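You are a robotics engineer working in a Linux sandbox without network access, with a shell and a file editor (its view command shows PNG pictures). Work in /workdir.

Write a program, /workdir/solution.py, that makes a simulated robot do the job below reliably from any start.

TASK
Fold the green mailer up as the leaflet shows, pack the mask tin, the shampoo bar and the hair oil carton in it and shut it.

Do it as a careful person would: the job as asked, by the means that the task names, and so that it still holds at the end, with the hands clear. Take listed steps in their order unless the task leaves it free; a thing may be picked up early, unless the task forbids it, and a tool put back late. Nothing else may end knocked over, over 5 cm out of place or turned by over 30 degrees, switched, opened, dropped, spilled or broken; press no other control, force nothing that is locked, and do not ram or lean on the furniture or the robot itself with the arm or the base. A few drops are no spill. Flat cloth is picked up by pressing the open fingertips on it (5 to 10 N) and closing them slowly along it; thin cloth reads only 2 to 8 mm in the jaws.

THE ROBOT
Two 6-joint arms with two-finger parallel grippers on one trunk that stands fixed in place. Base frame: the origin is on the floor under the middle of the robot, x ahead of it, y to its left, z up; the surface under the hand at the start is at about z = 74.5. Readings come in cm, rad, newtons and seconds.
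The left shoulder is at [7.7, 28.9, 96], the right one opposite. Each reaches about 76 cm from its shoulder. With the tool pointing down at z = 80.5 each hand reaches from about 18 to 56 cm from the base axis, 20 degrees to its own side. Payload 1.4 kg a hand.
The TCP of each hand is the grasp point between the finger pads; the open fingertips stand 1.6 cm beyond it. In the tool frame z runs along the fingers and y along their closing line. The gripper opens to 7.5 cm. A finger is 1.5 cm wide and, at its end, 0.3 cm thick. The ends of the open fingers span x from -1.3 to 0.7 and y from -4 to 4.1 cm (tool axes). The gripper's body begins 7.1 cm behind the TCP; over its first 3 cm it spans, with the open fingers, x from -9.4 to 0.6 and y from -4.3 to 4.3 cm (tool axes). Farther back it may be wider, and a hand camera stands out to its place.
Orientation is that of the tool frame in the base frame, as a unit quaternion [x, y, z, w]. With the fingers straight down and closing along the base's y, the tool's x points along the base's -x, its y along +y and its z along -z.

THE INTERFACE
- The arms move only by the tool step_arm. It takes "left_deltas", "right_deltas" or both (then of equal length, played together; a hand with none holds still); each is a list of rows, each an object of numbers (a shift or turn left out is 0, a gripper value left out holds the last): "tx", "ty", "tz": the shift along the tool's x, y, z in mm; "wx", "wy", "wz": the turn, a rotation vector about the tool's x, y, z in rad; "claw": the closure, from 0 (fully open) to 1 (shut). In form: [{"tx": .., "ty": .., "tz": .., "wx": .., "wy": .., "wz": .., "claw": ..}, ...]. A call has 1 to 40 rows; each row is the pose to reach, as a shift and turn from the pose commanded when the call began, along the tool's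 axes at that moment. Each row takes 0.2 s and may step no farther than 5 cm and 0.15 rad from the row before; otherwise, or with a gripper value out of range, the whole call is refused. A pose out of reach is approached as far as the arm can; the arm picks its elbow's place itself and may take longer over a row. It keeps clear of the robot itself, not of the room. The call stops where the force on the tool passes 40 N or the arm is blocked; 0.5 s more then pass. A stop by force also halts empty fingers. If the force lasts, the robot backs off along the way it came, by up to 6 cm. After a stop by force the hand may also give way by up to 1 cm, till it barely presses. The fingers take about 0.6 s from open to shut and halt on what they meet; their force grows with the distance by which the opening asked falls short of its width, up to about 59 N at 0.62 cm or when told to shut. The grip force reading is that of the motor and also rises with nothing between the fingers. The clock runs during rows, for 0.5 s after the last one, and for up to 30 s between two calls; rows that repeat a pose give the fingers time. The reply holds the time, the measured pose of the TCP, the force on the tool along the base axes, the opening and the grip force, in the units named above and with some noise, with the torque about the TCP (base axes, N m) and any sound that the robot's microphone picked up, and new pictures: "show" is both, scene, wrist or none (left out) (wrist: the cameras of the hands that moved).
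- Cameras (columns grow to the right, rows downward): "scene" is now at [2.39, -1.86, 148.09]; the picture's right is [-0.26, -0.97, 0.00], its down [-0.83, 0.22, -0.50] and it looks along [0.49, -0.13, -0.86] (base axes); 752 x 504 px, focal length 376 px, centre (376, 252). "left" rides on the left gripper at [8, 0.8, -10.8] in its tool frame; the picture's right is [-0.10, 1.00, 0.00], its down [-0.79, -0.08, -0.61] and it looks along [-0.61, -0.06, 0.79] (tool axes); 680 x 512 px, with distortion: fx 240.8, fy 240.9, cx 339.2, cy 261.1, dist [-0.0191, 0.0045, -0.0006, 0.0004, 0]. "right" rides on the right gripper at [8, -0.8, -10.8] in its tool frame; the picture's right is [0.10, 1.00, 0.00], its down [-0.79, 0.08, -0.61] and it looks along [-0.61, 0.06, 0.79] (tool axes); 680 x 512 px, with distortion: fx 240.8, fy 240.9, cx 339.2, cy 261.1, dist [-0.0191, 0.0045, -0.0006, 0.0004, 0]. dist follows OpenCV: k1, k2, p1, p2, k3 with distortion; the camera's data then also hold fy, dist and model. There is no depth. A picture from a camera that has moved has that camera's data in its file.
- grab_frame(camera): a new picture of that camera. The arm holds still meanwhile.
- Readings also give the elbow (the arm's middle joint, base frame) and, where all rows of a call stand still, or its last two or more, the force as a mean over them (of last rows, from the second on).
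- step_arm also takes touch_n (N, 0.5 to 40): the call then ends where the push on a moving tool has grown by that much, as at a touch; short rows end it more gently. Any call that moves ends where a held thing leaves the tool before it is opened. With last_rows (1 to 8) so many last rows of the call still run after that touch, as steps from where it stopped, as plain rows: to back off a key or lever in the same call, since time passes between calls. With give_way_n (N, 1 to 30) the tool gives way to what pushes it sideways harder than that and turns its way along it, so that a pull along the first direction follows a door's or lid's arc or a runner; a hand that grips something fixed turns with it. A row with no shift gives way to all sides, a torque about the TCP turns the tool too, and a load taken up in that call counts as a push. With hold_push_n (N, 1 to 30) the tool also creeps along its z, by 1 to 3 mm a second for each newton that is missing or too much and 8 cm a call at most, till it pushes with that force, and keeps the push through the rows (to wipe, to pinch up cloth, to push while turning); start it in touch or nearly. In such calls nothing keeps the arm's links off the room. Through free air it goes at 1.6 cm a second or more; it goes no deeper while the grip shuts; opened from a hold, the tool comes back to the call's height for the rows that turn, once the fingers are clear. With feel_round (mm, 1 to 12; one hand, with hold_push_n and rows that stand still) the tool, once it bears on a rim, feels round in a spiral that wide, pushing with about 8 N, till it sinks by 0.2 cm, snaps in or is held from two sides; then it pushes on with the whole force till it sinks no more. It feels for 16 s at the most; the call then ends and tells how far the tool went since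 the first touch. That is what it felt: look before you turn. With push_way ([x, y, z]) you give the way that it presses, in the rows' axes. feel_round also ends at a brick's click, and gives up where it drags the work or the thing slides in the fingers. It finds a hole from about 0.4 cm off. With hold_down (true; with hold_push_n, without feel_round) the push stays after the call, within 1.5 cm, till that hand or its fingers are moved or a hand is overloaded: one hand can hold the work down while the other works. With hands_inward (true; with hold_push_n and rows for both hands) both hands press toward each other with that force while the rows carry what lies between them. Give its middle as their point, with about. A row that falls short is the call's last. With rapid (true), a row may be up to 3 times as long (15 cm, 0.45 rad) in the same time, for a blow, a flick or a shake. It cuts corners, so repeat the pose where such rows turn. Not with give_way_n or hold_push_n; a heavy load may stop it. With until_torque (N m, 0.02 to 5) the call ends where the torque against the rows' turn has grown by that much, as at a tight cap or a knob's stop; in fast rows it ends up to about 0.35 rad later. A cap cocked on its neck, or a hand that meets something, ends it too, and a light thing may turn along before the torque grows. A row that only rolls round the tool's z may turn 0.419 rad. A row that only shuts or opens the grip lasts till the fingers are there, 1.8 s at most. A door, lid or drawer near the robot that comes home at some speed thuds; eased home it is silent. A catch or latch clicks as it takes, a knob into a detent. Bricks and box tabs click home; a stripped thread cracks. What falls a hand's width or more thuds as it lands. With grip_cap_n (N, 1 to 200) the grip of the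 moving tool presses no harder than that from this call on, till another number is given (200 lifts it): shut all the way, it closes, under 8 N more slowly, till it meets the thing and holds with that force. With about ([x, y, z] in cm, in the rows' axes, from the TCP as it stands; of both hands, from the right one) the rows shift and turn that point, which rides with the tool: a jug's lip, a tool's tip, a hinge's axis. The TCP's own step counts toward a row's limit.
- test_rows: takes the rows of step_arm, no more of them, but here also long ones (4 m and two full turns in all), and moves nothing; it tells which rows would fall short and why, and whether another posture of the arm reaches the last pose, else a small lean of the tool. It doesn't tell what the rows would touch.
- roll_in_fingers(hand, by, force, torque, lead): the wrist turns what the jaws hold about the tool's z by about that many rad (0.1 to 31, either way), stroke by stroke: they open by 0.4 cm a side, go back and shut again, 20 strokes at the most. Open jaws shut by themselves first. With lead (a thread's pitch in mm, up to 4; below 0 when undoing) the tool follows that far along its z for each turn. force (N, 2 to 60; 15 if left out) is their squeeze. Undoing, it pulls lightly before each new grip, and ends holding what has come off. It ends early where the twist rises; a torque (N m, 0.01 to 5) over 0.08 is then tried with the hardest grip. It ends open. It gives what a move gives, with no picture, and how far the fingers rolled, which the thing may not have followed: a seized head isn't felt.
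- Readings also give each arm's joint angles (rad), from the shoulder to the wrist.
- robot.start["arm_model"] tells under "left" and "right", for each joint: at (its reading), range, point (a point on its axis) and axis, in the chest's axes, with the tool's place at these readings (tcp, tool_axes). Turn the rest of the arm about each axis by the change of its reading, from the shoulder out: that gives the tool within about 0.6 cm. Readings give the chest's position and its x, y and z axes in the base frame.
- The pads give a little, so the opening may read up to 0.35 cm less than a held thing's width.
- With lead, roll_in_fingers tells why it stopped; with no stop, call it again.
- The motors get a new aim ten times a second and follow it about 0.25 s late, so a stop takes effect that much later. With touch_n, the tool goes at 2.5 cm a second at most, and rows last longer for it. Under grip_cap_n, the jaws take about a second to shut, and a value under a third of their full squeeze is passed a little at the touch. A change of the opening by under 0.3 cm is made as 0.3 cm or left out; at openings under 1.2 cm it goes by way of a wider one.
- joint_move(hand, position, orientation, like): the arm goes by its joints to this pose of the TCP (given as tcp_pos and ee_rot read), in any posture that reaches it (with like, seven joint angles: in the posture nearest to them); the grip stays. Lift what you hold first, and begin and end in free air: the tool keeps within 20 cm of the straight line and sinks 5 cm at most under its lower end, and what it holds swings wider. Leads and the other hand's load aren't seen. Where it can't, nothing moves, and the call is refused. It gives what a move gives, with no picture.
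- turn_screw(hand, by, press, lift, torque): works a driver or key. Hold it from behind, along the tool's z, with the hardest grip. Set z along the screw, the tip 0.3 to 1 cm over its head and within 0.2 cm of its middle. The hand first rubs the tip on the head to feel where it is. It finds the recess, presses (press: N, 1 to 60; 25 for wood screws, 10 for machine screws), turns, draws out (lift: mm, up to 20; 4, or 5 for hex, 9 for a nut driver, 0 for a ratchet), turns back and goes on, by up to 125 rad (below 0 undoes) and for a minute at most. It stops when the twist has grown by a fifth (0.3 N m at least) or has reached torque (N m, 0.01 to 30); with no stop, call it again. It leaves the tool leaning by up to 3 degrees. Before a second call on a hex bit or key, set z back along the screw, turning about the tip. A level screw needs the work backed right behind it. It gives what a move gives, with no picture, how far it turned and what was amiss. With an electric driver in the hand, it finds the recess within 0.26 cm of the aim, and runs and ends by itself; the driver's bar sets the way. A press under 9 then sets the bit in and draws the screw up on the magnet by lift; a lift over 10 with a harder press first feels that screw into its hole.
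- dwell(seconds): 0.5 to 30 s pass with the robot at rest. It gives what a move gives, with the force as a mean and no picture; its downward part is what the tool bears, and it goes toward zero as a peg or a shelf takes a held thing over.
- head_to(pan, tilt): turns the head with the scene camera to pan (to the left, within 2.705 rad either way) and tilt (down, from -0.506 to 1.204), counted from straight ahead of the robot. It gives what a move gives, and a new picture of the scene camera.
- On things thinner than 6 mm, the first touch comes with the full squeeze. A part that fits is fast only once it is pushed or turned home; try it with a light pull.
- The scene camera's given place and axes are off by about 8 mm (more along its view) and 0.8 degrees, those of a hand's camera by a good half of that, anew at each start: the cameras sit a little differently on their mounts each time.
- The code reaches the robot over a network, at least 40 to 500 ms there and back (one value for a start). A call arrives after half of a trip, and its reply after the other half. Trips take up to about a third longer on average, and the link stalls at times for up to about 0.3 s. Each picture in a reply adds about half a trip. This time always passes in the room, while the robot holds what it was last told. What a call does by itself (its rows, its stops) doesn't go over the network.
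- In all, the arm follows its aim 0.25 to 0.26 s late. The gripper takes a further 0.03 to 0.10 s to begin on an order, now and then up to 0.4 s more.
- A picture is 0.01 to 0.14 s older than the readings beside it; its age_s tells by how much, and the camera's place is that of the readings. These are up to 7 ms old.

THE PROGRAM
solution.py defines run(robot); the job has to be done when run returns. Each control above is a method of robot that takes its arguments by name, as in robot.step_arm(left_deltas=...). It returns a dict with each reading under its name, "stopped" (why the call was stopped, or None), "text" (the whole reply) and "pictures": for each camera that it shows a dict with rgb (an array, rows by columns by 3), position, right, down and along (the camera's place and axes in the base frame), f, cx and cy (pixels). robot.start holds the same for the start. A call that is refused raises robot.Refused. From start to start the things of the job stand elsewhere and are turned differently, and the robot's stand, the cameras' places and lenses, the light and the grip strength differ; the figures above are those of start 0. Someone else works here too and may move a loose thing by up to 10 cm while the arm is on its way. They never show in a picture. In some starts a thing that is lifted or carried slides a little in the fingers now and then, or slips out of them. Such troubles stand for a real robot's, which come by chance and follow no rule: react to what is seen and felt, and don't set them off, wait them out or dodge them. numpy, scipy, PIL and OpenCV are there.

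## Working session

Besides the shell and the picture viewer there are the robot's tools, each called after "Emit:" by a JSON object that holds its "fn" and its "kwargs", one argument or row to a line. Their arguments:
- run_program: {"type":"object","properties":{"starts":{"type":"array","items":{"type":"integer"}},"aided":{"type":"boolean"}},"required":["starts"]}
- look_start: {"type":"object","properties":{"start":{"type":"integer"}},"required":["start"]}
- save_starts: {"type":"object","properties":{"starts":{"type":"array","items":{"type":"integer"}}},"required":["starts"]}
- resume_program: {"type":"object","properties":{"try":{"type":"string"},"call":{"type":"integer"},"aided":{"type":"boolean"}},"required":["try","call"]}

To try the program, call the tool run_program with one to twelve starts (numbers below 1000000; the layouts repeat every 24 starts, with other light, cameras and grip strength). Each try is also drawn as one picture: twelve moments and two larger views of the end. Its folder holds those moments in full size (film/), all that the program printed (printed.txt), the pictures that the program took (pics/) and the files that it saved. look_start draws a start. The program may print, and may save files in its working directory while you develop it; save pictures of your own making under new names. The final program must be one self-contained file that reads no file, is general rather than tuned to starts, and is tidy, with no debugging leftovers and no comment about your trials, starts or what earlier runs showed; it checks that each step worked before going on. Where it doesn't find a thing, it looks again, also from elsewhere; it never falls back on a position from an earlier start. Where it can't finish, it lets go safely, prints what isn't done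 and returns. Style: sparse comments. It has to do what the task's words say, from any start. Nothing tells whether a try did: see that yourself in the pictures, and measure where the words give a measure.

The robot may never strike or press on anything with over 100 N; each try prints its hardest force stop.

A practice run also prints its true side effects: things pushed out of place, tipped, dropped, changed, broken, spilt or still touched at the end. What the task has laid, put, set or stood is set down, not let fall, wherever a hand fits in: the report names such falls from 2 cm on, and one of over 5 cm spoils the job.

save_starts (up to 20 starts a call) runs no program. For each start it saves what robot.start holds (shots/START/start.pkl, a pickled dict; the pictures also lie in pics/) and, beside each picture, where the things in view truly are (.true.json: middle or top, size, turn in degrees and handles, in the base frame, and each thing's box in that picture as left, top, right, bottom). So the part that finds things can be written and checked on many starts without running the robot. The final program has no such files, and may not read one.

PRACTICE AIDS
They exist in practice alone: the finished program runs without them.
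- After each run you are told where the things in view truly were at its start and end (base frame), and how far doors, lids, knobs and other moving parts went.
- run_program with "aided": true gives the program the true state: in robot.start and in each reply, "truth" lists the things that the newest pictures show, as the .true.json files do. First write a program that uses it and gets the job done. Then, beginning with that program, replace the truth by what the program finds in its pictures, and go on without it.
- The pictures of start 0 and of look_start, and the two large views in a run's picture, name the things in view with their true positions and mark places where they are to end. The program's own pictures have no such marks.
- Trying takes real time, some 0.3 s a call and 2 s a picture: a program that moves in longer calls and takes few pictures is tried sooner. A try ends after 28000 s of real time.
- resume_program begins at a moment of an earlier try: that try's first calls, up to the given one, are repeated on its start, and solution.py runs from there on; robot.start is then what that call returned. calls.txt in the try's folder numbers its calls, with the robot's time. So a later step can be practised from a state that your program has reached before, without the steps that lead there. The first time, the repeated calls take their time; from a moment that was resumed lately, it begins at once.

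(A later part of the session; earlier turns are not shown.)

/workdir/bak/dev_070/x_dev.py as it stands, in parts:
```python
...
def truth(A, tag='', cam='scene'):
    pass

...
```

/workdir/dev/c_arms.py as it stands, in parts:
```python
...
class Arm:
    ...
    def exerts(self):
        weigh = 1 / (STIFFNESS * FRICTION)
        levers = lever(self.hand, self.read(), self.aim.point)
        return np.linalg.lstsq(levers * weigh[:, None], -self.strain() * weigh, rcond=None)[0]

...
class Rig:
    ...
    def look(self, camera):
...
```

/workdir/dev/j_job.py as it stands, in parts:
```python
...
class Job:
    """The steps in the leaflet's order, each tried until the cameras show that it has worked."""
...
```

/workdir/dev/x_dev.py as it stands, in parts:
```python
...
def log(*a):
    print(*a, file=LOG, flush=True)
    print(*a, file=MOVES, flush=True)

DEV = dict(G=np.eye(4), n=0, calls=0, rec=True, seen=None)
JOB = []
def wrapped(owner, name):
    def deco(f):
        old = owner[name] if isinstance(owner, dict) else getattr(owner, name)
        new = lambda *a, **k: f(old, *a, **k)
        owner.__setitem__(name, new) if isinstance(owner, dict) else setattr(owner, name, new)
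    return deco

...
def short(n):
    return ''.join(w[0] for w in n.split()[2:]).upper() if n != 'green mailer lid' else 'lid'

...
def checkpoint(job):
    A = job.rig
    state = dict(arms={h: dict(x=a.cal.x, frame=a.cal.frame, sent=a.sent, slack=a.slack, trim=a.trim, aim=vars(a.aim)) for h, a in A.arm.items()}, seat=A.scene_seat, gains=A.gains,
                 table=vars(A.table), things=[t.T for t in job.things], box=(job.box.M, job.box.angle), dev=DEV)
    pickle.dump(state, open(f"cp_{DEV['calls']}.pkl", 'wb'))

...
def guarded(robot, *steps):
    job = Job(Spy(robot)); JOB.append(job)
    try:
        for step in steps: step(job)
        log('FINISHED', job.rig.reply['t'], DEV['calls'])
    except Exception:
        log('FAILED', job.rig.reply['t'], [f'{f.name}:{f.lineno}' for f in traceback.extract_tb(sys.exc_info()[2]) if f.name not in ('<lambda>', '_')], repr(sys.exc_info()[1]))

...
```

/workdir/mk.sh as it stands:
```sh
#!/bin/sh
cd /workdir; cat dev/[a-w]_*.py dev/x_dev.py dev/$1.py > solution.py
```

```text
truly, parts that move: green mailer left front ear turns from 90 (shut) to 0 (open) degrees: -0 at the start, -0 to 161.1 on the way, 89.5 at the end; green mailer left wall top turns from 90 (shut) to 0 (open) degrees: 0 at the start, 0 to 98.1 on the way, 83.6 at the end; green mailer left inner wall turns from 90 (shut) to 0 (open) degrees: 0 at the start, 0 to 108.3 on the way, 95.7 at the end; green mailer left outer wall turns from 90 (shut) to 0 (open) degrees: -0 at the start, -0.5 to 90.4 on the way, 89.6 at the end; green mailer right front ear turns from 90 (shut) to 0 (open) degrees: -0 at the start, -0 to 157.5 on the way, 89.5 at the end; green mailer front wall turns from 90 (shut) to 0 (open) degrees: 0 at the start, 0 to 103.9 on the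 way, 89.2 at the end; green mailer left back ear turns from 90 (shut) to 0 (open) degrees: 0 at the start, -2.4 to 146.5 on the way, 89.5 at the end; green mailer right outer wall turns from 90 (shut) to 0 (open) degrees: -0 at the start, -0 to 90.4 on the way, 89.6 at the end
Trying to roll a side wall in: stopped in row 4 (right hand): the force on the tool passed its limit at 40 N (the readings are from after the stop); the commanded pose is now the measured one.
The mailer is folded, packed and shut.

start 75: the program ran to its end; ended at 1310 s after 608 calls; force stops 0; side effects: none; picture: runs/088_start75/film.png
truly, at the start (base frame, cm): green mailer middle [42.5, 5.7, 74.6], turned -83.0 degrees; mask tin middle [48.1, -30.6, 75.7], turned 18.0 degrees; green mailer inside top [42.9, 5.7, 74.8], turned -83.0 degrees; shampoo bar middle [56.0, 26.2, 75.5], turned -172.0 degrees; hair oil carton middle [40.7, 35.6, 75.6], turned 131.0 degrees; green mailer right front ear middle [35.4, -7.3, 74.6], turned to -0.0 degrees (shut 90.0, open 0.0); green mailer left front ear middle [32.4, 16.5, 74.6], turned to -0.0 degrees (shut 90.0, open 0.0); green mailer front wall middle [33.8, 4.6, 74.6], turned to 0.0 degrees (shut 90.0, open 0.0); green mailer left outer wall middle [40.9, 18.6, 74.6], turned to -0.0 degrees (shut 90.0, open 0.0); green mailer left wall top middle [40.5, 22.0, 74.6], turned to 0.0 degrees (shut 90.0, open 0.0); green mailer right outer wall middle [44.2, -7.2, 74.6], turned to -0.0 degrees (shut 90.0, open 0.0); green mailer left inner wall middle [40.0, 25.4, 74.6], turned to 0.0 degrees (shut 90.0, open 0.0); green mailer right wall top middle [44.6, -10.7, 74.6], turned to 0.0 degrees (shut 90.0, open 0.0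); green mailer right inner wall middle [45.0, -14.1, 74.6], turned to 0.0 degrees (shut 90.0, open 0.0); green mailer left back ear middle [49.6, 18.7, 74.6], turned to 0.0 degrees (shut 90.0, open 0.0); green mailer back wall middle [51.3, 6.8, 74.6], turned to -0.0 degrees (shut 90.0, open 0.0)
truly, at the end (base frame, cm): green mailer right wall top middle [41.9, -8.5, 81.0], turned to 90.1 degrees (shut 90.0, open 0.0); green mailer left wall top middle [43.0, 10.5, 81.0], turned to 89.8 degrees (shut 90.0, open 0.0); green mailer right outer wall middle [41.8, -8.8, 77.8], turned to 89.6 degrees (shut 90.0, open 0.0); green mailer left outer wall middle [43.0, 10.9, 77.8], turned to 89.6 degrees (shut 90.0, open 0.0); green mailer right lid wing middle [42.0, -7.7, 78.4], turned to 89.6 degrees (shut 90.0, open 0.0); green mailer left lid wing middle [43.0, 9.7, 78.4], turned to 90.2 degrees (shut 90.0, open 0.0); green mailer right inner wall middle [41.9, -8.1, 77.9], turned to 89.3 degrees (shut 90.0, open 0.0); green mailer left inner wall middle [43.0, 10.1, 77.9], turned to 89.5 degrees (shut 90.0, open 0.0); green mailer lid middle [42.5, 1.0, 80.7], turned to 91.2 degrees (shut 90.0, open 0.0); green mailer front wall middle [36.7, 1.4, 77.8], turned to 89.2 degrees (shut 90.0, open 0.0); green mailer back wall middle [48.0, 0.7, 77.8], turned to 91.2 degrees (shut 90.0, open 0.0)
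truly, parts that move: green mailer right front ear turns from 90 (shut) to 0 (open) degrees: -0 at the start, -0 to 157.5 on the way, 89.5 at the end; green mailer left front ear turns from 90 (shut) to 0 (open) degrees: -0 at the start, -0 to 156.7 on the way, 89.5 at the end; green mailer front wall turns from 90 (shut) to 0 (open) degrees: 0 at the start, 0 to 102.5 on the way, 89.2 at the end; green mailer left outer wall turns from 90 (shut) to 0 (open) degrees: -0 at the start, -0 to 90.4 on the way, 89.6 at the end; green mailer left wall top turns from 90 (shut) to 0 (open) degrees: 0 at the start, 0 to 98 on the way, 89.8 at the end; green mailer right outer wall turns from 90 (shut) to 0 (open) degrees: -0 at the start, -0 to 90.4 on the way, 89.6 at the end; green mailer left inner wall turns from 90 (shut) to 0 (open) degrees: 0 at the start, 0 to 110.3 on the way, 89.5 at the end; green mailer right wall top turns from 90 (shut) to 0 (open) degrees: 0 at the start, -0.1 to 98 on the way, 90.1 at the end
Trying to pack the shampoo bar: the shampoo bar has been moved.
The mailer is folded, packed and shut.

start 76: the program ran to its end; ended at 1426 s after 585 calls; force stops 1, the hardest at 40 N; side effects: none; picture: runs/088_start76/film.png
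truly, at the start (base frame, cm): green mailer middle [43.2, -0.1, 74.6], turned -104.0 degrees; mask tin middle [45.2, -34.3, 75.7], turned -46.0 degrees; green mailer inside top [43.6, -0.2, 74.8], turned -104.0 degrees; shampoo bar middle [48.9, 29.8, 75.5], turned -90.0 degrees; hair oil carton middle [61.8, 17.9, 75.6], turned -42.0 degrees; green mailer right front ear middle [31.9, -9.6, 74.6], turned to -0.0 degrees (shut 90.0, open 0.0); green mailer left front ear middle [37.8, 13.6, 74.6], turned to -0.0 degrees (shut 90.0, open 0.0); green mailer right wall top middle [39.2, -16.1, 74.6], turned to 0.0 degrees (shut 90.0, open 0.0); green mailer right outer wall middle [40.1, -12.7, 74.6], turned to -0.0 degrees (shut 90.0, open 0.0); green mailer right inner wall middle [38.4, -19.4, 74.6], turned to 0.0 degrees (shut 90.0, open 0.0); green mailer front wall middle [34.7, 2.0, 74.6], turned to 0.0 degrees (shut 90.0, open 0.0); green mailer left outer wall middle [46.4, 12.5, 74.6], turned to -0.0 degrees (shut 90.0, open 0.0); green mailer left wall top middle [47.3, 15.9, 74.6], turned to 0.0 degrees (shut 90.0, open 0.0); green mailer left inner wall middle [48.1, 19.2, 74.6], turned to 0.0 degrees (shut 90.0, open 0.0); green mailer right back ear middle [48.7, -13.9, 74.6], turned to 0.0 degrees (shut 90.0, open 0.0); green mailer left back ear middle [54.6, 9.4, 74.6], turned to 0.0 degrees (shut 90.0, open 0.0)
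truly, at the end (base frame, cm): green mailer middle [41.1, 1.7, 74.6], turned -87.0 degrees; mask tin middle [47.2, -41.8, 75.7], turned -63.0 degrees; green mailer inside top [41.5, 1.7, 74.8], turned -87.0 degrees; shampoo bar middle [48.2, 43.5, 75.5], turned -73.0 degrees; hair oil carton middle [59.6, 25.7, 75.6], turned -95.0 degrees; green mailer left inner wall middle [40.3, 16.6, 79.3], turned to 57.9 degrees (shut 90.0, open 0.0); green mailer left lid wing middle [48.8, 13.2, 86.2], turned to -0.3 degrees (shut 90.0, open 0.0); green mailer left front ear middle [35.5, 11.2, 78.5], turned to 83.2 degrees (shut 90.0, open 0.0); green mailer left wall top middle [40.2, 17.9, 76.2], turned to 48.0 degrees (shut 90.0, open 0.0); green mailer right front ear middle [36.7, -8.1, 78.5], turned to 89.5 degrees (shut 90.0, open 0.0); green mailer right lid wing middle [50.1, -8.8, 86.2], turned to 0.1 degrees (shut 90.0, open 0.0); green mailer right inner wall middle [42.3, -18.2, 74.8], turned to -0.0 degrees (shut 90.0, open 0.0); green mailer right wall top middle [42.1, -14.7, 74.7], turned to -0.0 degrees (shut 90.0, open 0.0); green mailer left outer wall middle [40.4, 14.6, 75.3], turned to 11.7 degrees (shut 90.0, open 0.0); green mailer left back ear middle [44.4, 11.7, 78.1], turned to 84.4 degrees (shut 90.0, open 0.0); green mailer right outer wall middle [41.9, -11.3, 74.7], turned to 0.7 degrees (shut 90.0, open 0.0)
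truly, parts that move: green mailer right front ear turns from 90 (shut) to 0 (open) degrees: -0 at the start, -0 to 159.6 on the way, 89.5 at the end; green mailer left front ear turns from 90 (shut) to 0 (open) degrees: -0 at the start, -0 to 161.3 on the way, 83.2 at the end; green mailer right wall top turns from 90 (shut) to 0 (open) degrees: 0 at the start, -0.2 to 0 on the way, -0 at the end; green mailer right outer wall turns from 90 (shut) to 0 (open) degrees: -0 at the start, -0 to 4.1 on the way, 0.7 at the end; green mailer right inner wall turns from 90 (shut) to 0 (open) degrees: 0 at the start, 0 to 0.2 on the way, -0 at the end; green mailer front wall turns from 90 (shut) to 0 (open) degrees: 0 at the start, 0 to 103.6 on the way, 59.7 at the end; green mailer left outer wall turns from 90 (shut) to 0 (open) degrees: -0 at the start, -0.2 to 90.4 on the way, 11.7 at the end; green mailer left wall top turns from 90 (shut) to 0 (open) degrees: 0 at the start, 0 to 98.2 on the way, 48 at the end
Trying to roll a side wall in: stopped in row 2 (left hand): the force on the tool passed its limit at 40 N (the readings are from after the stop); the commanded pose is now the measured one.
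Trying to roll a side wall in: the tabs have not clicked into their slots.
Trying to roll a side wall in: the tabs have not clicked into their slots.
Trying to roll a side wall in: the tabs have not clicked into their slots.
Stopped: it was not possible to roll a side wall in. Not done: fold the mailer up, pack the things, shut the mailer.

start 77: the program ran to its end; ended at 1349 s after 592 calls; force stops 0; side effects: none; picture: runs/088_start77/film.png
truly, at the start (base frame, cm): green mailer middle [49.5, -0.8, 74.6], turned 62.0 degrees; mask tin middle [36.8, -29.1, 75.7], turned 46.0 degrees; green mailer inside top [49.1, -0.6, 74.8], turned 62.0 degrees; shampoo bar middle [55.4, 28.6, 75.5], turned -99.0 degrees; hair oil carton middle [39.6, 31.1, 75.6], turned 40.0 degrees; green mailer left lid wing middle [28.9, -2.4, 74.6], turned to 0.0 degrees (shut 90.0, open 0.0); green mailer tuck flap middle [26.7, 11.1, 74.6], turned to -0.0 degrees (shut 90.0, open 0.0); green mailer lid middle [34.0, 7.3, 74.6], turned to -0.0 degrees (shut 90.0, open 0.0); green mailer left back ear middle [36.3, -7.4, 74.6], turned to 0.0 degrees (shut 90.0, open 0.0); green mailer right lid wing middle [39.1, 17.1, 74.6], turned to 0.0 degrees (shut 90.0, open 0.0); green mailer back wall middle [41.7, 3.3, 74.6], turned to -0.0 degrees (shut 90.0, open 0.0); green mailer left wall top middle [41.8, -15.4, 74.6], turned to 0.0 degrees (shut 90.0, open 0.0); green mailer left outer wall middle [43.5, -12.3, 74.6], turned to -0.0 degrees (shut 90.0, open 0.0); green mailer right back ear middle [47.4, 13.9, 74.6], turned to 0.0 degrees (shut 90.0, open 0.0); green mailer left inner wall middle [40.3, -18.4, 74.6], turned to 0.0 degrees (shut 90.0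, open 0.0); green mailer right outer wall middle [55.5, 10.7, 74.6], turned to -0.0 degrees (shut 90.0, open 0.0)
truly, at the end (base frame, cm): green mailer left wall top middle [41.4, 11.4, 81.0], turned to 90.2 degrees (shut 90.0, open 0.0); green mailer right wall top middle [41.7, -7.6, 81.0], turned to 89.9 degrees (shut 90.0, open 0.0); green mailer left outer wall middle [41.4, 11.8, 77.8], turned to 89.6 degrees (shut 90.0, open 0.0); green mailer left lid wing middle [41.6, 10.5, 78.4], turned to 93.3 degrees (shut 90.0, open 0.0); green mailer left inner wall middle [41.5, 11.1, 77.9], turned to 89.1 degrees (shut 90.0, open 0.0); green mailer right outer wall middle [41.7, -7.9, 77.8], turned to 89.6 degrees (shut 90.0, open 0.0); green mailer right lid wing middle [41.8, -6.8, 78.4], turned to 89.9 degrees (shut 90.0, open 0.0); green mailer right inner wall middle [41.7, -7.2, 77.9], turned to 89.4 degrees (shut 90.0, open 0.0); green mailer lid middle [41.6, 1.9, 80.7], turned to 91.2 degrees (shut 90.0, open 0.0); green mailer front wall middle [35.9, 1.8, 77.8], turned to 89.2 degrees (shut 90.0, open 0.0)
truly, parts that move: green mailer left lid wing turns from 90 (shut) to 0 (open) degrees: 0 at the start, 0 to 157.1 on the way, 93.3 at the end; green mailer tuck flap turns from 90 (shut) to 0 (open) degrees: -0 at the start, -0 to 132.3 on the way, 88.4 at the end; green mailer lid turns from 90 (shut) to 0 (open) degrees: -0 at the start, -11.2 to 91.2 on the way, 91.2 at the end; green mailer left back ear turns from 90 (shut) to 0 (open) degrees: 0 at the start, -2.1 to 145.6 on the way, 89.5 at the end; green mailer right lid wing turns from 90 (shut) to 0 (open) degrees: 0 at the start, 0 to 158.8 on the way, 89.9 at the end; green mailer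 back wall turns from 90 (shut) to 0 (open) degrees: -0 at the start, -0 to 135.5 on the way, 91.2 at the end; green mailer left wall top turns from 90 (shut) to 0 (open) degrees: 0 at the start, 0 to 98.3 on the way, 90.2 at the end; green mailer left outer wall turns from 90 (shut) to 0 (open) degrees: -0 at the start, -0 to 90.4 on the way, 89.6 at the end
The mailer is folded, packed and shut.

start 78: the program ran to its end; ended at 1300 s after 564 calls; force stops 0; side effects: none; picture: runs/088_start78/film.png
truly, at the start (base frame, cm): green mailer middle [44.0, -8.5, 74.6], turned -1.0 degrees; mask tin middle [52.8, -29.9, 75.7], turned -41.0 degrees; green mailer inside top [44.0, -8.1, 74.8], turned -1.0 degrees; shampoo bar middle [34.7, 27.6, 75.5], turned -108.0 degrees; hair oil carton middle [59.1, 24.8, 75.6], turned -104.0 degrees; green mailer left outer wall middle [31.0, -8.4, 74.6], turned to -0.0 degrees (shut 90.0, open 0.0); green mailer left front ear middle [31.9, -17.0, 74.6], turned to -0.0 degrees (shut 90.0, open 0.0); green mailer left wall top middle [27.5, -8.3, 74.6], turned to 0.0 degrees (shut 90.0, open 0.0); green mailer left inner wall middle [24.0, -8.3, 74.6], turned to 0.0 degrees (shut 90.0, open 0.0); green mailer tuck flap middle [44.2, 17.2, 74.6], turned to -0.0 degrees (shut 90.0, open 0.0); green mailer left lid wing middle [33.1, 9.1, 74.6], turned to 0.0 degrees (shut 90.0, open 0.0); green mailer lid middle [44.1, 9.0, 74.6], turned to -0.0 degrees (shut 90.0, open 0.0); green mailer left back ear middle [32.0, 0.3, 74.6], turned to 0.0 degrees (shut 90.0, open 0.0); green mailer front wall middle [43.9, -17.3, 74.6], turned to 0.0 degrees (shut 90.0, open 0.0); green mailer back wall middle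 [44.0, 0.3, 74.6], turned to -0.0 degrees (shut 90.0, open 0.0); green mailer right lid wing middle [55.1, 8.9, 74.6], turned to 0.0 degrees (shut 90.0, open 0.0)
truly, at the end (base frame, cm): green mailer left wall top middle [41.6, 9.8, 81.0], turned to 90.0 degrees (shut 90.0, open 0.0); green mailer right wall top middle [40.7, -9.2, 81.0], turned to 90.1 degrees (shut 90.0, open 0.0); green mailer left outer wall middle [41.6, 10.1, 77.8], turned to 89.6 degrees (shut 90.0, open 0.0); green mailer left lid wing middle [41.6, 8.8, 78.4], turned to 93.7 degrees (shut 90.0, open 0.0); green mailer left inner wall middle [41.5, 9.4, 77.9], turned to 89.3 degrees (shut 90.0, open 0.0); green mailer right outer wall middle [40.7, -9.6, 77.8], turned to 89.6 degrees (shut 90.0, open 0.0); green mailer right lid wing middle [40.8, -8.3, 78.4], turned to 92.3 degrees (shut 90.0, open 0.0); green mailer right inner wall middle [40.7, -8.8, 77.9], turned to 89.3 degrees (shut 90.0, open 0.0); green mailer lid middle [41.2, 0.3, 80.7], turned to 91.2 degrees (shut 90.0, open 0.0); green mailer front wall middle [35.4, 0.5, 77.8], turned to 89.2 degrees (shut 90.0, open 0.0)
truly, parts that move: green mailer left outer wall turns from 90 (shut) to 0 (open) degrees: -0 at the start, -0 to 90.4 on the way, 89.6 at the end; green mailer left front ear turns from 90 (shut) to 0 (open) degrees: -0 at the start, -0 to 159.1 on the way, 89.5 at the end; green mailer left wall top turns from 90 (shut) to 0 (open) degrees: 0 at the start, 0 to 98.1 on the way, 90 at the end; green mailer left inner wall turns from 90 (shut) to 0 (open) degrees: 0 at the start, 0 to 106.6 on the way, 89.3 at the end; green mailer tuck flap turns from 90 (shut) to 0 (open) degrees: -0 at the start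, -0.4 to 131.4 on the way, 88.4 at the end; green mailer left lid wing turns from 90 (shut) to 0 (open) degrees: 0 at the start, -0.1 to 158.9 on the way, 93.7 at the end; green mailer lid turns from 90 (shut) to 0 (open) degrees: -0 at the start, -10.1 to 91.2 on the way, 91.2 at the end; green mailer left back ear turns from 90 (shut) to 0 (open) degrees: 0 at the start, -1 to 146.5 on the way, 89.5 at the end
Trying to pack the mask tin: the mask tin is not where it was.
The mailer is folded, packed and shut.

start 79: the program ran to its end; ended at 1390 s after 563 calls; force stops 0; side effects: none; picture: runs/088_start79/film.png
truly, at the start (base frame, cm): green mailer middle [50.3, -3.6, 74.6], turned 113.0 degrees; mask tin middle [41.7, -31.3, 75.7], turned -110.0 degrees; green mailer inside top [49.9, -3.8, 74.8], turned 113.0 degrees; shampoo bar middle [62.3, 19.4, 75.5], turned -100.0 degrees; hair oil carton middle [33.7, 21.5, 75.6], turned 160.0 degrees; green mailer left lid wing middle [38.4, -20.5, 74.6], turned to 0.0 degrees (shut 90.0, open 0.0); green mailer lid middle [34.2, -10.3, 74.6], turned to -0.0 degrees (shut 90.0, open 0.0); green mailer tuck flap middle [26.6, -13.5, 74.6], turned to -0.0 degrees (shut 90.0, open 0.0); green mailer left back ear middle [46.9, -18.0, 74.6], turned to 0.0 degrees (shut 90.0, open 0.0); green mailer back wall middle [42.2, -7.0, 74.6], turned to -0.0 degrees (shut 90.0, open 0.0); green mailer right lid wing middle [29.9, -0.2, 74.6], turned to 0.0 degrees (shut 90.0, open 0.0); green mailer left outer wall middle [55.3, -15.6, 74.6], turned to -0.0 degrees (shut 90.0, open 0.0); green mailer right back ear middle [37.7, 4.1, 74.6], turned to 0.0 degrees (shut 90.0, open 0.0); green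 mailer left wall top middle [56.6, -18.8, 74.6], turned to 0.0 degrees (shut 90.0, open 0.0); green mailer left inner wall middle [58.0, -22.0, 74.6], turned to 0.0 degrees (shut 90.0, open 0.0); green mailer right inner wall middle [42.6, 14.8, 74.6], turned to 0.0 degrees (shut 90.0, open 0.0)
truly, at the end (base frame, cm): green mailer right wall top middle [42.3, -9.2, 81.0], turned to 89.8 degrees (shut 90.0, open 0.0); green mailer left wall top middle [43.6, 9.8, 80.9], turned to 91.0 degrees (shut 90.0, open 0.0); green mailer right outer wall middle [42.3, -9.5, 77.8], turned to 89.6 degrees (shut 90.0, open 0.0); green mailer right lid wing middle [42.5, -8.4, 78.4], turned to 89.1 degrees (shut 90.0, open 0.0); green mailer right inner wall middle [42.3, -8.8, 77.9], turned to 89.5 degrees (shut 90.0, open 0.0); green mailer left outer wall middle [43.6, 10.2, 77.8], turned to 89.6 degrees (shut 90.0, open 0.0); green mailer left lid wing middle [43.6, 8.9, 78.4], turned to 93.4 degrees (shut 90.0, open 0.0); green mailer left inner wall middle [43.5, 9.4, 77.8], turned to 88.3 degrees (shut 90.0, open 0.0); green mailer lid middle [43.0, 0.3, 80.7], turned to 91.3 degrees (shut 90.0, open 0.0); green mailer front wall middle [37.3, 0.7, 77.8], turned to 89.2 degrees (shut 90.0, open 0.0); green mailer back wall middle [48.5, 0.0, 77.8], turned to 91.1 degrees (shut 90.0, open 0.0)
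truly, parts that move: green mailer left lid wing turns from 90 (shut) to 0 (open) degrees: 0 at the start, 0 to 157.7 on the way, 93.4 at the end; green mailer lid turns from 90 (shut) to 0 (open) degrees: -0 at the start, -10 to 91.3 on the way, 91.3 at the end; green mailer tuck flap turns from 90 (shut) to 0 (open) degrees: -0 at the start, -0.1 to 132.3 on the way, 88.3 at the end; green mailer left back ear turns from 90 (shut) to 0 (open) degrees: 0 at the start, -2.1 to 146.1 on the way, 89.5 at the end; green mailer back wall turns from 90 (shut) to 0 (open) degrees: -0 at the start, -0 to 135.5 on the way, 91.1 at the end; green mailer right lid wing turns from 90 (shut) to 0 (open) degrees: 0 at the start, 0 to 155.5 on the way, 89.1 at the end; green mailer left outer wall turns from 90 (shut) to 0 (open) degrees: -0 at the start, -0 to 90.4 on the way, 89.6 at the end; green mailer right back ear turns from 90 (shut) to 0 (open) degrees: 0 at the start, -2.1 to 149.8 on the way, 89.5 at the end
The mailer is folded, packed and shut.

start 80: the program ran to its end; ended at 1305 s after 585 calls; force stops 0; side effects: none; picture: runs/088_start80/film.png
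truly, at the start (base frame, cm): green mailer middle [54.2, -6.8, 74.6], turned 72.0 degrees; mask tin middle [46.8, -46.3, 75.7], turned 126.0 degrees; green mailer inside top [53.8, -6.7, 74.8], turned 72.0 degrees; shampoo bar middle [56.2, 29.5, 75.5], turned -74.0 degrees; hair oil carton middle [47.8, 19.3, 75.6], turned -76.0 degrees; green mailer left inner wall middle [47.9, -25.7, 74.6], turned to 0.0 degrees (shut 90.0, open 0.0); green mailer right lid wing middle [41.1, 9.2, 74.6], turned to 0.0 degrees (shut 90.0, open 0.0); green mailer left wall top middle [49.0, -22.4, 74.6], turned to 0.0 degrees (shut 90.0, open 0.0)
truly, at the end (base frame, cm): green mailer right wall top middle [41.2, -10.8, 81.0], turned to 89.2 degrees (shut 90.0, open 0.0); green mailer left wall top middle [42.2, 8.2, 80.9], turned to 90.6 degrees (shut 90.0, open 0.0); green mailer right outer wall middle [41.2, -11.2, 77.8], turned to 89.6 degrees (shut 90.0, open 0.0); green mailer right lid wing middle [41.3, -10.1, 78.4], turned to 89.1 degrees (shut 90.0, open 0.0); green mailer left outer wall middle [42.2, 8.5, 77.8], turned to 89.6 degrees (shut 90.0, open 0.0); green mailer right inner wall middle [41.2, -10.5, 77.9], turned to 90.2 degrees (shut 90.0, open 0.0); green mailer left lid wing middle [42.3, 7.3, 78.4], turned to 91.7 degrees (shut 90.0, open 0.0); green mailer left inner wall middle [42.2, 7.8, 77.8], turned to 88.8 degrees (shut 90.0, open 0.0); green mailer lid middle [41.7, -1.3, 80.7], turned to 91.2 degrees (shut 90.0, open 0.0); green mailer front wall middle [36.0, -1.0, 77.8], turned to 89.2 degrees (shut 90.0, open 0.0)
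truly, parts that move: green mailer left inner wall turns from 90 (shut) to 0 (open) degrees: 0 at the start, 0 to 104.5 on the way, 88.8 at the end; green mailer right lid wing turns from 90 (shut) to 0 (open) degrees: 0 at the start, 0 to 154.9 on the way, 89.1 at the end; green mailer left wall top turns from 90 (shut) to 0 (open) degrees: 0 at the start, 0 to 98.2 on the way, 90.6 at the end; green mailer left back ear turns from 90 (shut) to 0 (open) degrees: 0 at the start, -1.6 to 145.3 on the way, 89.5 at the end; green mailer left lid wing turns from 90 (shut) to 0 (open) degrees: 0 at the start, 0 to 154.5 on the way, 91.7 at the end; green mailer left outer wall turns from 90 (shut) to 0 (open) degrees: -0 at the start, -0 to 90.4 on the way, 89.6 at the end; green mailer left front ear turns from 90 (shut) to 0 (open) degrees: -0 at the start, -0 to 159 on the way, 89.5 at the end; green mailer tuck flap turns from 90 (shut) to 0 (open) degrees: -0 at the start, -0.9 to 131.1 on the way, 88.4 at the end
Trying to set the mask tin aside: the mask tin is not where it was.
The mailer is folded, packed and shut.

start 81: the program ran to its end; ended at 1500 s after 626 calls; force stops 0; side effects: none; picture: runs/088_start81/film.png
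truly, at the start (base frame, cm): green mailer middle [48.8, -10.5, 74.6], turned -141.0 degrees; mask tin middle [33.9, -40.1, 75.7], turned 163.0 degrees; green mailer inside top [49.1, -10.8, 74.8], turned -141.0 degrees; shampoo bar middle [43.7, 17.5, 75.5], turned 42.0 degrees; hair oil carton middle [48.0, 28.3, 75.6], turned 104.0 degrees; green mailer right front ear middle [34.1, -11.4, 74.6], turned to -0.0 degrees (shut 90.0, open 0.0); green mailer right wall top middle [36.1, -20.9, 74.6], turned to 0.0 degrees (shut 90.0, open 0.0); green mailer right inner wall middle [33.4, -23.1, 74.6], turned to 0.0 degrees (shut 90.0, open 0.0); green mailer right outer wall middle [38.8, -18.7, 74.6], turned to -0.0 degrees (shut 90.0, open 0.0); green mailer front wall middle [43.3, -3.7, 74.6], turned to 0.0 degrees (shut 90.0, open 0.0); green mailer right back ear middle [45.0, -24.8, 74.6], turned to 0.0 degrees (shut 90.0, open 0.0); green mailer left front ear middle [52.6, 3.8, 74.6], turned to -0.0 degrees (shut 90.0, open 0.0); green mailer back wall middle [54.4, -17.3, 74.6], turned to -0.0 degrees (shut 90.0, open 0.0); green mailer right lid wing middle [51.4, -31.0, 74.6], turned to 0.0 degrees (shut 90.0, open 0.0); green mailer left outer wall middle [58.9, -2.3, 74.6], turned to -0.0 degrees (shut 90.0, open 0.0); green mailer left wall top middle [61.6, -0.1, 74.6], turned to 0.0 degrees (shut 90.0, open 0.0)
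truly, at the end (base frame, cm): green mailer left wall top middle [40.0, 10.0, 80.9], turned to 90.5 degrees (shut 90.0, open 0.0); green mailer right wall top middle [41.7, -9.0, 81.0], turned to 90.0 degrees (shut 90.0, open 0.0); green mailer left outer wall middle [40.0, 10.3, 77.8], turned to 89.6 degrees (shut 90.0, open 0.0); green mailer left lid wing middle [40.2, 9.0, 78.4], turned to 94.5 degrees (shut 90.0, open 0.0); green mailer left inner wall middle [40.1, 9.6, 77.8], turned to 88.9 degrees (shut 90.0, open 0.0); green mailer right outer wall middle [41.7, -9.3, 77.8], turned to 89.6 degrees (shut 90.0, open 0.0); green mailer right lid wing middle [41.7, -8.0, 78.4], turned to 94.9 degrees (shut 90.0, open 0.0); green mailer right inner wall middle [41.7, -8.6, 77.9], turned to 89.4 degrees (shut 90.0, open 0.0); green mailer lid middle [40.9, 0.5, 80.7], turned to 91.2 degrees (shut 90.0, open 0.0); green mailer front wall middle [35.2, 0.0, 77.8], turned to 89.2 degrees (shut 90.0, open 0.0); green mailer back wall middle [46.4, 1.0, 77.8], turned to 91.2 degrees (shut 90.0, open 0.0)
truly, parts that move: green mailer right front ear turns from 90 (shut) to 0 (open) degrees: -0 at the start, -0 to 160.5 on the way, 89.5 at the end; green mailer right wall top turns from 90 (shut) to 0 (open) degrees: 0 at the start, -0.2 to 98.7 on the way, 90 at the end; green mailer right inner wall turns from 90 (shut) to 0 (open) degrees: 0 at the start, 0 to 110.3 on the way, 89.4 at the end; green mailer right outer wall turns from 90 (shut) to 0 (open) degrees: -0 at the start, -0 to 90.4 on the way, 89.6 at the end; green mailer front wall turns from 90 (shut) to 0 (open) degrees: 0 at the start, 0 to 103.4 on the way, 89.2 at the end; green mailer right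 back ear turns from 90 (shut) to 0 (open) degrees: 0 at the start, -2 to 150 on the way, 89.5 at the end; green mailer left front ear turns from 90 (shut) to 0 (open) degrees: -0 at the start, -0 to 160 on the way, 89.5 at the end; green mailer back wall turns from 90 (shut) to 0 (open) degrees: -0 at the start, -0 to 135.5 on the way, 91.2 at the end
Trying to set the shampoo bar aside: stopped in row 5 (left hand): the held thing left the tool; the commanded pose is now the measured one.
The mailer is folded, packed and shut.

start 82: the program ran to its end; ended at 1424 s after 602 calls; force stops 1, the hardest at 40 N; side effects: none; picture: runs/088_start82/film.png
truly, at the start (base frame, cm): green mailer middle [48.7, 2.7, 74.6], turned -45.0 degrees; mask tin middle [45.8, -24.9, 75.7], turned 92.0 degrees; green mailer inside top [49.0, 3.0, 74.8], turned -45.0 degrees; shampoo bar middle [46.2, 29.9, 75.5], turned 6.0 degrees; hair oil carton middle [37.8, 32.1, 75.6], turned 8.0 degrees; green mailer left inner wall middle [34.7, 16.9, 74.6], turned to 0.0 degrees (shut 90.0, open 0.0); green mailer front wall middle [42.5, -3.4, 74.6], turned to 0.0 degrees (shut 90.0, open 0.0); green mailer left wall top middle [37.1, 14.5, 74.6], turned to 0.0 degrees (shut 90.0, open 0.0); green mailer left front ear middle [34.1, 5.2, 74.6], turned to -0.0 degrees (shut 90.0, open 0.0); green mailer left outer wall middle [39.6, 12.0, 74.6], turned to -0.0 degrees (shut 90.0, open 0.0); green mailer left back ear middle [46.5, 17.4, 74.6], turned to 0.0 degrees (shut 90.0, open 0.0); green mailer right front ear middle [51.0, -11.9, 74.6], turned to -0.0 degrees (shut 90.0, open 0.0); green mailer left lid wing middle [53.4, 22.9, 74.6], turned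 to 0.0 degrees (shut 90.0, open 0.0); green mailer right outer wall middle [57.9, -6.5, 74.6], turned to -0.0 degrees (shut 90.0, open 0.0); green mailer right wall top middle [60.3, -9.0, 74.6], turned to 0.0 degrees (shut 90.0, open 0.0); green mailer back wall middle [55.0, 8.9, 74.6], turned to -0.0 degrees (shut 90.0, open 0.0)
truly, at the end (base frame, cm): green mailer right wall top middle [42.3, -9.8, 81.0], turned to 90.1 degrees (shut 90.0, open 0.0); green mailer left wall top middle [41.1, 9.2, 81.0], turned to 89.1 degrees (shut 90.0, open 0.0); green mailer right outer wall middle [42.3, -10.1, 77.8], turned to 89.6 degrees (shut 90.0, open 0.0); green mailer left outer wall middle [41.0, 9.5, 77.8], turned to 89.6 degrees (shut 90.0, open 0.0); green mailer right lid wing middle [42.3, -8.8, 78.4], turned to 95.1 degrees (shut 90.0, open 0.0); green mailer right inner wall middle [42.3, -9.4, 77.9], turned to 89.3 degrees (shut 90.0, open 0.0); green mailer left lid wing middle [41.2, 8.2, 78.4], turned to 95.4 degrees (shut 90.0, open 0.0); green mailer left inner wall middle [41.1, 8.8, 77.9], turned to 90.3 degrees (shut 90.0, open 0.0); green mailer lid middle [41.7, -0.3, 80.7], turned to 91.2 degrees (shut 90.0, open 0.0); green mailer front wall middle [36.0, -0.7, 77.8], turned to 89.2 degrees (shut 90.0, open 0.0); green mailer back wall middle [47.2, 0.0, 77.8], turned to 91.2 degrees (shut 90.0, open 0.0)
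truly, parts that move: green mailer left inner wall turns from 90 (shut) to 0 (open) degrees: 0 at the start, 0 to 105.1 on the way, 90.3 at the end; green mailer front wall turns from 90 (shut) to 0 (open) degrees: 0 at the start, -0.1 to 103.8 on the way, 89.2 at the end; green mailer left wall top turns from 90 (shut) to 0 (open) degrees: 0 at the start, 0 to 98.2 on the way, 89.1 at the end; green mailer left front ear turns from 90 (shut) to 0 (open) degrees: -0 at the start, -0 to 162.3 on the way, 89.5 at the end; green mailer left outer wall turns from 90 (shut) to 0 (open) degrees: -0 at the start, -0 to 90.4 on the way, 89.6 at the end; green mailer left back ear turns from 90 (shut) to 0 (open) degrees: 0 at the start, -2.1 to 144.3 on the way, 89.5 at the end; green mailer right front ear turns from 90 (shut) to 0 (open) degrees: -0 at the start, -0 to 158.1 on the way, 89.5 at the end; green mailer left lid wing turns from 90 (shut) to 0 (open) degrees: 0 at the start, 0 to 161.8 on the way, 95.4 at the end
Trying to roll a side wall in: stopped in row 2 (right hand): the force on the tool passed its limit at 40 N (the readings are from after the stop); the commanded pose is now the measured one.
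The mailer is folded, packed and shut.

start 83: the program ran to its end; ended at 1345 s after 527 calls; force stops 0; side effects: none; picture: runs/088_start83/film.png
truly, at the start (base frame, cm): green mailer middle [46.6, -21.2, 74.6], turned -40.0 degrees; mask tin middle [59.0, -44.6, 75.7], turned 49.0 degrees; green mailer inside top [46.9, -20.9, 74.8], turned -40.0 degrees; shampoo bar middle [31.6, 24.3, 75.5], turned 74.0 degrees; hair oil carton middle [60.7, 15.9, 75.6], turned -109.0 degrees; green mailer left inner wall middle [31.4, -8.4, 74.6], turned to 0.0 degrees (shut 90.0, open 0.0); green mailer front wall middle [41.0, -27.9, 74.6], turned to 0.0 degrees (shut 90.0, open 0.0); green mailer left front ear middle [31.9, -20.1, 74.6], turned to -0.0 degrees (shut 90.0, open 0.0); green mailer left wall top middle [34.0, -10.6, 74.6], turned to 0.0 degrees (shut 90.0, open 0.0); green mailer left outer wall middle [36.7, -12.8, 74.6], turned to -0.0 degrees (shut 90.0, open 0.0); green mailer left back ear middle [43.0, -6.8, 74.6], turned to 0.0 degrees (shut 90.0, open 0.0); green mailer right front ear middle [50.2, -35.6, 74.6], turned to -0.0 degrees (shut 90.0, open 0.0); green mailer left lid wing middle [49.5, -0.7, 74.6], turned to 0.0 degrees (shut 90.0, open 0.0); green mailer back wall middle [52.3, -14.5, 74.6], turned to -0.0 degrees (shut 90.0, open 0.0); green mailer right outer wall middle [56.6, -29.6, 74.6], turned to -0.0 degrees (shut 90.0, open 0.0); green mailer right wall top middle [59.2, -31.8, 74.6], turned to 0.0 degrees (shut 90.0, open 0.0)
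truly, at the end (base frame, cm): green mailer left wall top middle [41.8, 9.6, 80.9], turned to 91.5 degrees (shut 90.0, open 0.0); green mailer right wall top middle [41.9, -9.4, 81.0], turned to 90.1 degrees (shut 90.0, open 0.0); green mailer left outer wall middle [41.8, 10.0, 77.8], turned to 89.6 degrees (shut 90.0, open 0.0); green mailer right outer wall middle [41.9, -9.7, 77.8], turned to 89.6 degrees (shut 90.0, open 0.0); green mailer left lid wing middle [41.9, 8.8, 78.4], turned to 90.5 degrees (shut 90.0, open 0.0); green mailer right lid wing middle [42.0, -8.6, 78.4], turned to 89.0 degrees (shut 90.0, open 0.0); green mailer left inner wall middle [41.8, 9.3, 77.8], turned to 87.9 degrees (shut 90.0, open 0.0); green mailer right inner wall middle [41.9, -9.0, 77.9], turned to 89.3 degrees (shut 90.0, open 0.0); green mailer lid middle [41.9, 0.1, 80.7], turned to 91.2 degrees (shut 90.0, open 0.0); green mailer front wall middle [36.2, 0.1, 77.8], turned to 89.2 degrees (shut 90.0, open 0.0); green mailer back wall middle [47.5, 0.1, 77.8], turned to 91.2 degrees (shut 90.0, open 0.0)
truly, parts that move: green mailer left inner wall turns from 90 (shut) to 0 (open) degrees: 0 at the start, 0 to 104.7 on the way, 87.9 at the end; green mailer front wall turns from 90 (shut) to 0 (open) degrees: 0 at the start, -0.1 to 102.2 on the way, 89.2 at the end; green mailer left front ear turns from 90 (shut) to 0 (open) degrees: -0 at the start, -0 to 159.7 on the way, 89.5 at the end; green mailer left wall top turns from 90 (shut) to 0 (open) degrees: 0 at the start, 0 to 98.2 on the way, 91.5 at the end; green mailer left outer wall turns from 90 (shut) to 0 (open) degrees: -0 at the start, -0 to 90.4 on the way, 89.6 at the end; green mailer left back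 ear turns from 90 (shut) to 0 (open) degrees: 0 at the start, -2 to 147.7 on the way, 89.5 at the end; green mailer right front ear turns from 90 (shut) to 0 (open) degrees: -0 at the start, -0 to 159 on the way, 89.5 at the end; green mailer left lid wing turns from 90 (shut) to 0 (open) degrees: 0 at the start, -0.2 to 153.1 on the way, 90.5 at the end
The mailer is folded, packed and shut.
```

```bash
cd /workdir; ls runs/088_start72; for s in 72 74 76 82; do echo "-- $s"; grep -n -B9 -A2 "force\|limit" runs/088_start$s/calls.txt | cut -c1-130 | head -14; done; sed -n 300,303p runs/088_start72/calls.txt | cut -c1-300
```

```text
calls.txt
film
film.png
pics
printed.txt
solution.py
-- 72
-- 74
-- 76
-- 82
300 713.9 s step_arm
301 715.2 s step_arm
302 716.7 s step_arm
303 718.8 s step_arm
```

```bash
cd /workdir && grep -h "STOP" runs/0{69,71,74}_start*/log.txt | grep force | cut -c1-100; echo; grep -h "lock_side" runs/074_start50/moves.txt | cut -c1-160 | head -20
```

```text
STOP 814.2 stopped in row 6 (right hand): the force on the tool passed its limit at 40 N (the readin
STOP 270.1 stopped in row 3 (left hand): the force on the tool passed its limit at 40 N (the reading
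STOP 295.3 stopped in row 37 (left hand): the force on the tool passed its limit at 40 N (the readin
STOP 815.6 call 353 fold_side:1520>lock_side:1497 stopped in row 5 (right hand): the force on the to
STOP 274.8 call 166 slide_blank:1197>drag:1167 stopped in row 3 (left hand): the force on the tool p
STOP 229.7 call 134 slide_blank:1203>drag:1173 stopped in row 7 (left hand): the force on the tool p
STOP 957.3 call 385 fold_side:1542>lock_side:1519 stopped in row 6 (right hand): the force on the to

  325 759.3 fold_side:1542>lock_side:1517 l 15 [38.2  8.2 81.6] err [-0.5 -0.1 -0.1] F [ 2. -0. -9.] read [-2. -0. 11.] w 3.06
  326 761.3 fold_side:1542>lock_side:1519 l 6 [38.2  8.8 81.6] err [-0.4  0.1  0.3] F [  4.  -1. -16.] read [-1.  1. 13.] w 0.86
  327 762.6 fold_side:1542>lock_side:1520 l 2 [38.2  8.8 81.6] err [-0.4  0.1  0.1] F [  3.  -1. -15.] read [-2.  0. 14.] w 1.3
  328 765.8 fold_side:1542>lock_side:1523 l 12 [38.2  8.8 81.6] err [-0.4 -0.1  0.1] F [  2.  -0. -23.] read [-1.  1. 19.] w 1.58
  329 770.1 fold_side:1542>lock_side:1524 l 17 [38.2  8.5 82.2] err [-0.3 -0.3 -0.1] F [1. 0. 0.] read [ 0. -1. -3.] w 2.19
  354 823.5 fold_side:1542>lock_side:1517 r 15 [38.4 -8.9 81.6] err [-0.5  0.3 -0.1] F [  2.  -0. -10.] read [-2.  1. 10.] w 3.18
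  355 825.5 fold_side:1542>lock_side:1519 r 6 [38.3 -9.5 81.6] err [-0.4  0.   0.2] F [  4.   2. -17.] read [-1. -1. 15.] w 0.85
  356 827.0 fold_side:1542>lock_side:1520 r 2 [38.3 -9.5 81.6] err [-0.3  0.1  0. ] F [  3.   1. -15.] read [-1. -0. 15.] w 1.28
  357 830.4 fold_side:1542>lock_side:1523 r 12 [38.3 -9.4 81.6] err [-0.2  0.3  0. ] F [  2.   1. -24.] read [-2. -0. 23.] w 1.58
  358 834.7 fold_side:1542>lock_side:1524 r 17 [38.3 -9.2 82.2] err [-0.2  0.2 -0.2] F [-0. -1.  2.] read [ 2.  2. -4.] w 2.19
```

```bash
cd /workdir && cat >> dev/x_dev.py <<'E'

@wrapped(globals(), 'lock_side')
def _(old, rig, box, s):
    job = JOB[0]; keep, job.box = job.box, box
    checkpoint(job); job.box = keep
    log('   lock', s, 'cp', DEV['calls'], rig.reply['t'])
    DEV['side'] = 'LR'[s > 0] if DEV.get('watch') else None
    try: return old(rig, box, s)
    finally: DEV['side'] = None

@wrapped(Rig, 'send')
def _(old, self, ways, grip):
    old(self, ways, grip)
    if DEV.get('side'):
        self.robot.truth = {}
        self.look('scene')
        c, r = DEV['side'], self.reply; h = next(iter(ways)); T = {short(n): t['now'] for n, t in self.robot.truth.items() if 'now' in t}
        log('      peek', DEV['calls'] - 1, len(ways[h]), 'w', r[h + '_width'], 'g', round(r[h + '_grasp_force']), 'F', self.arm[h].exerts().round(0), np.round(r[h + '_wrist_force']),
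            [T.get(k) for k in (c + 'OW', c + 'WT', c + 'IW', 'FW', 'BW')], r.get('heard') or '')
E
cat > dev/e3.py <<'E'

def run(robot):
    DEV['watch'] = True
    guarded(robot, Job.get_ready, Job.clear_table, Job.fold_tray)
E
./mk.sh e3
```

```text
(no output)
```

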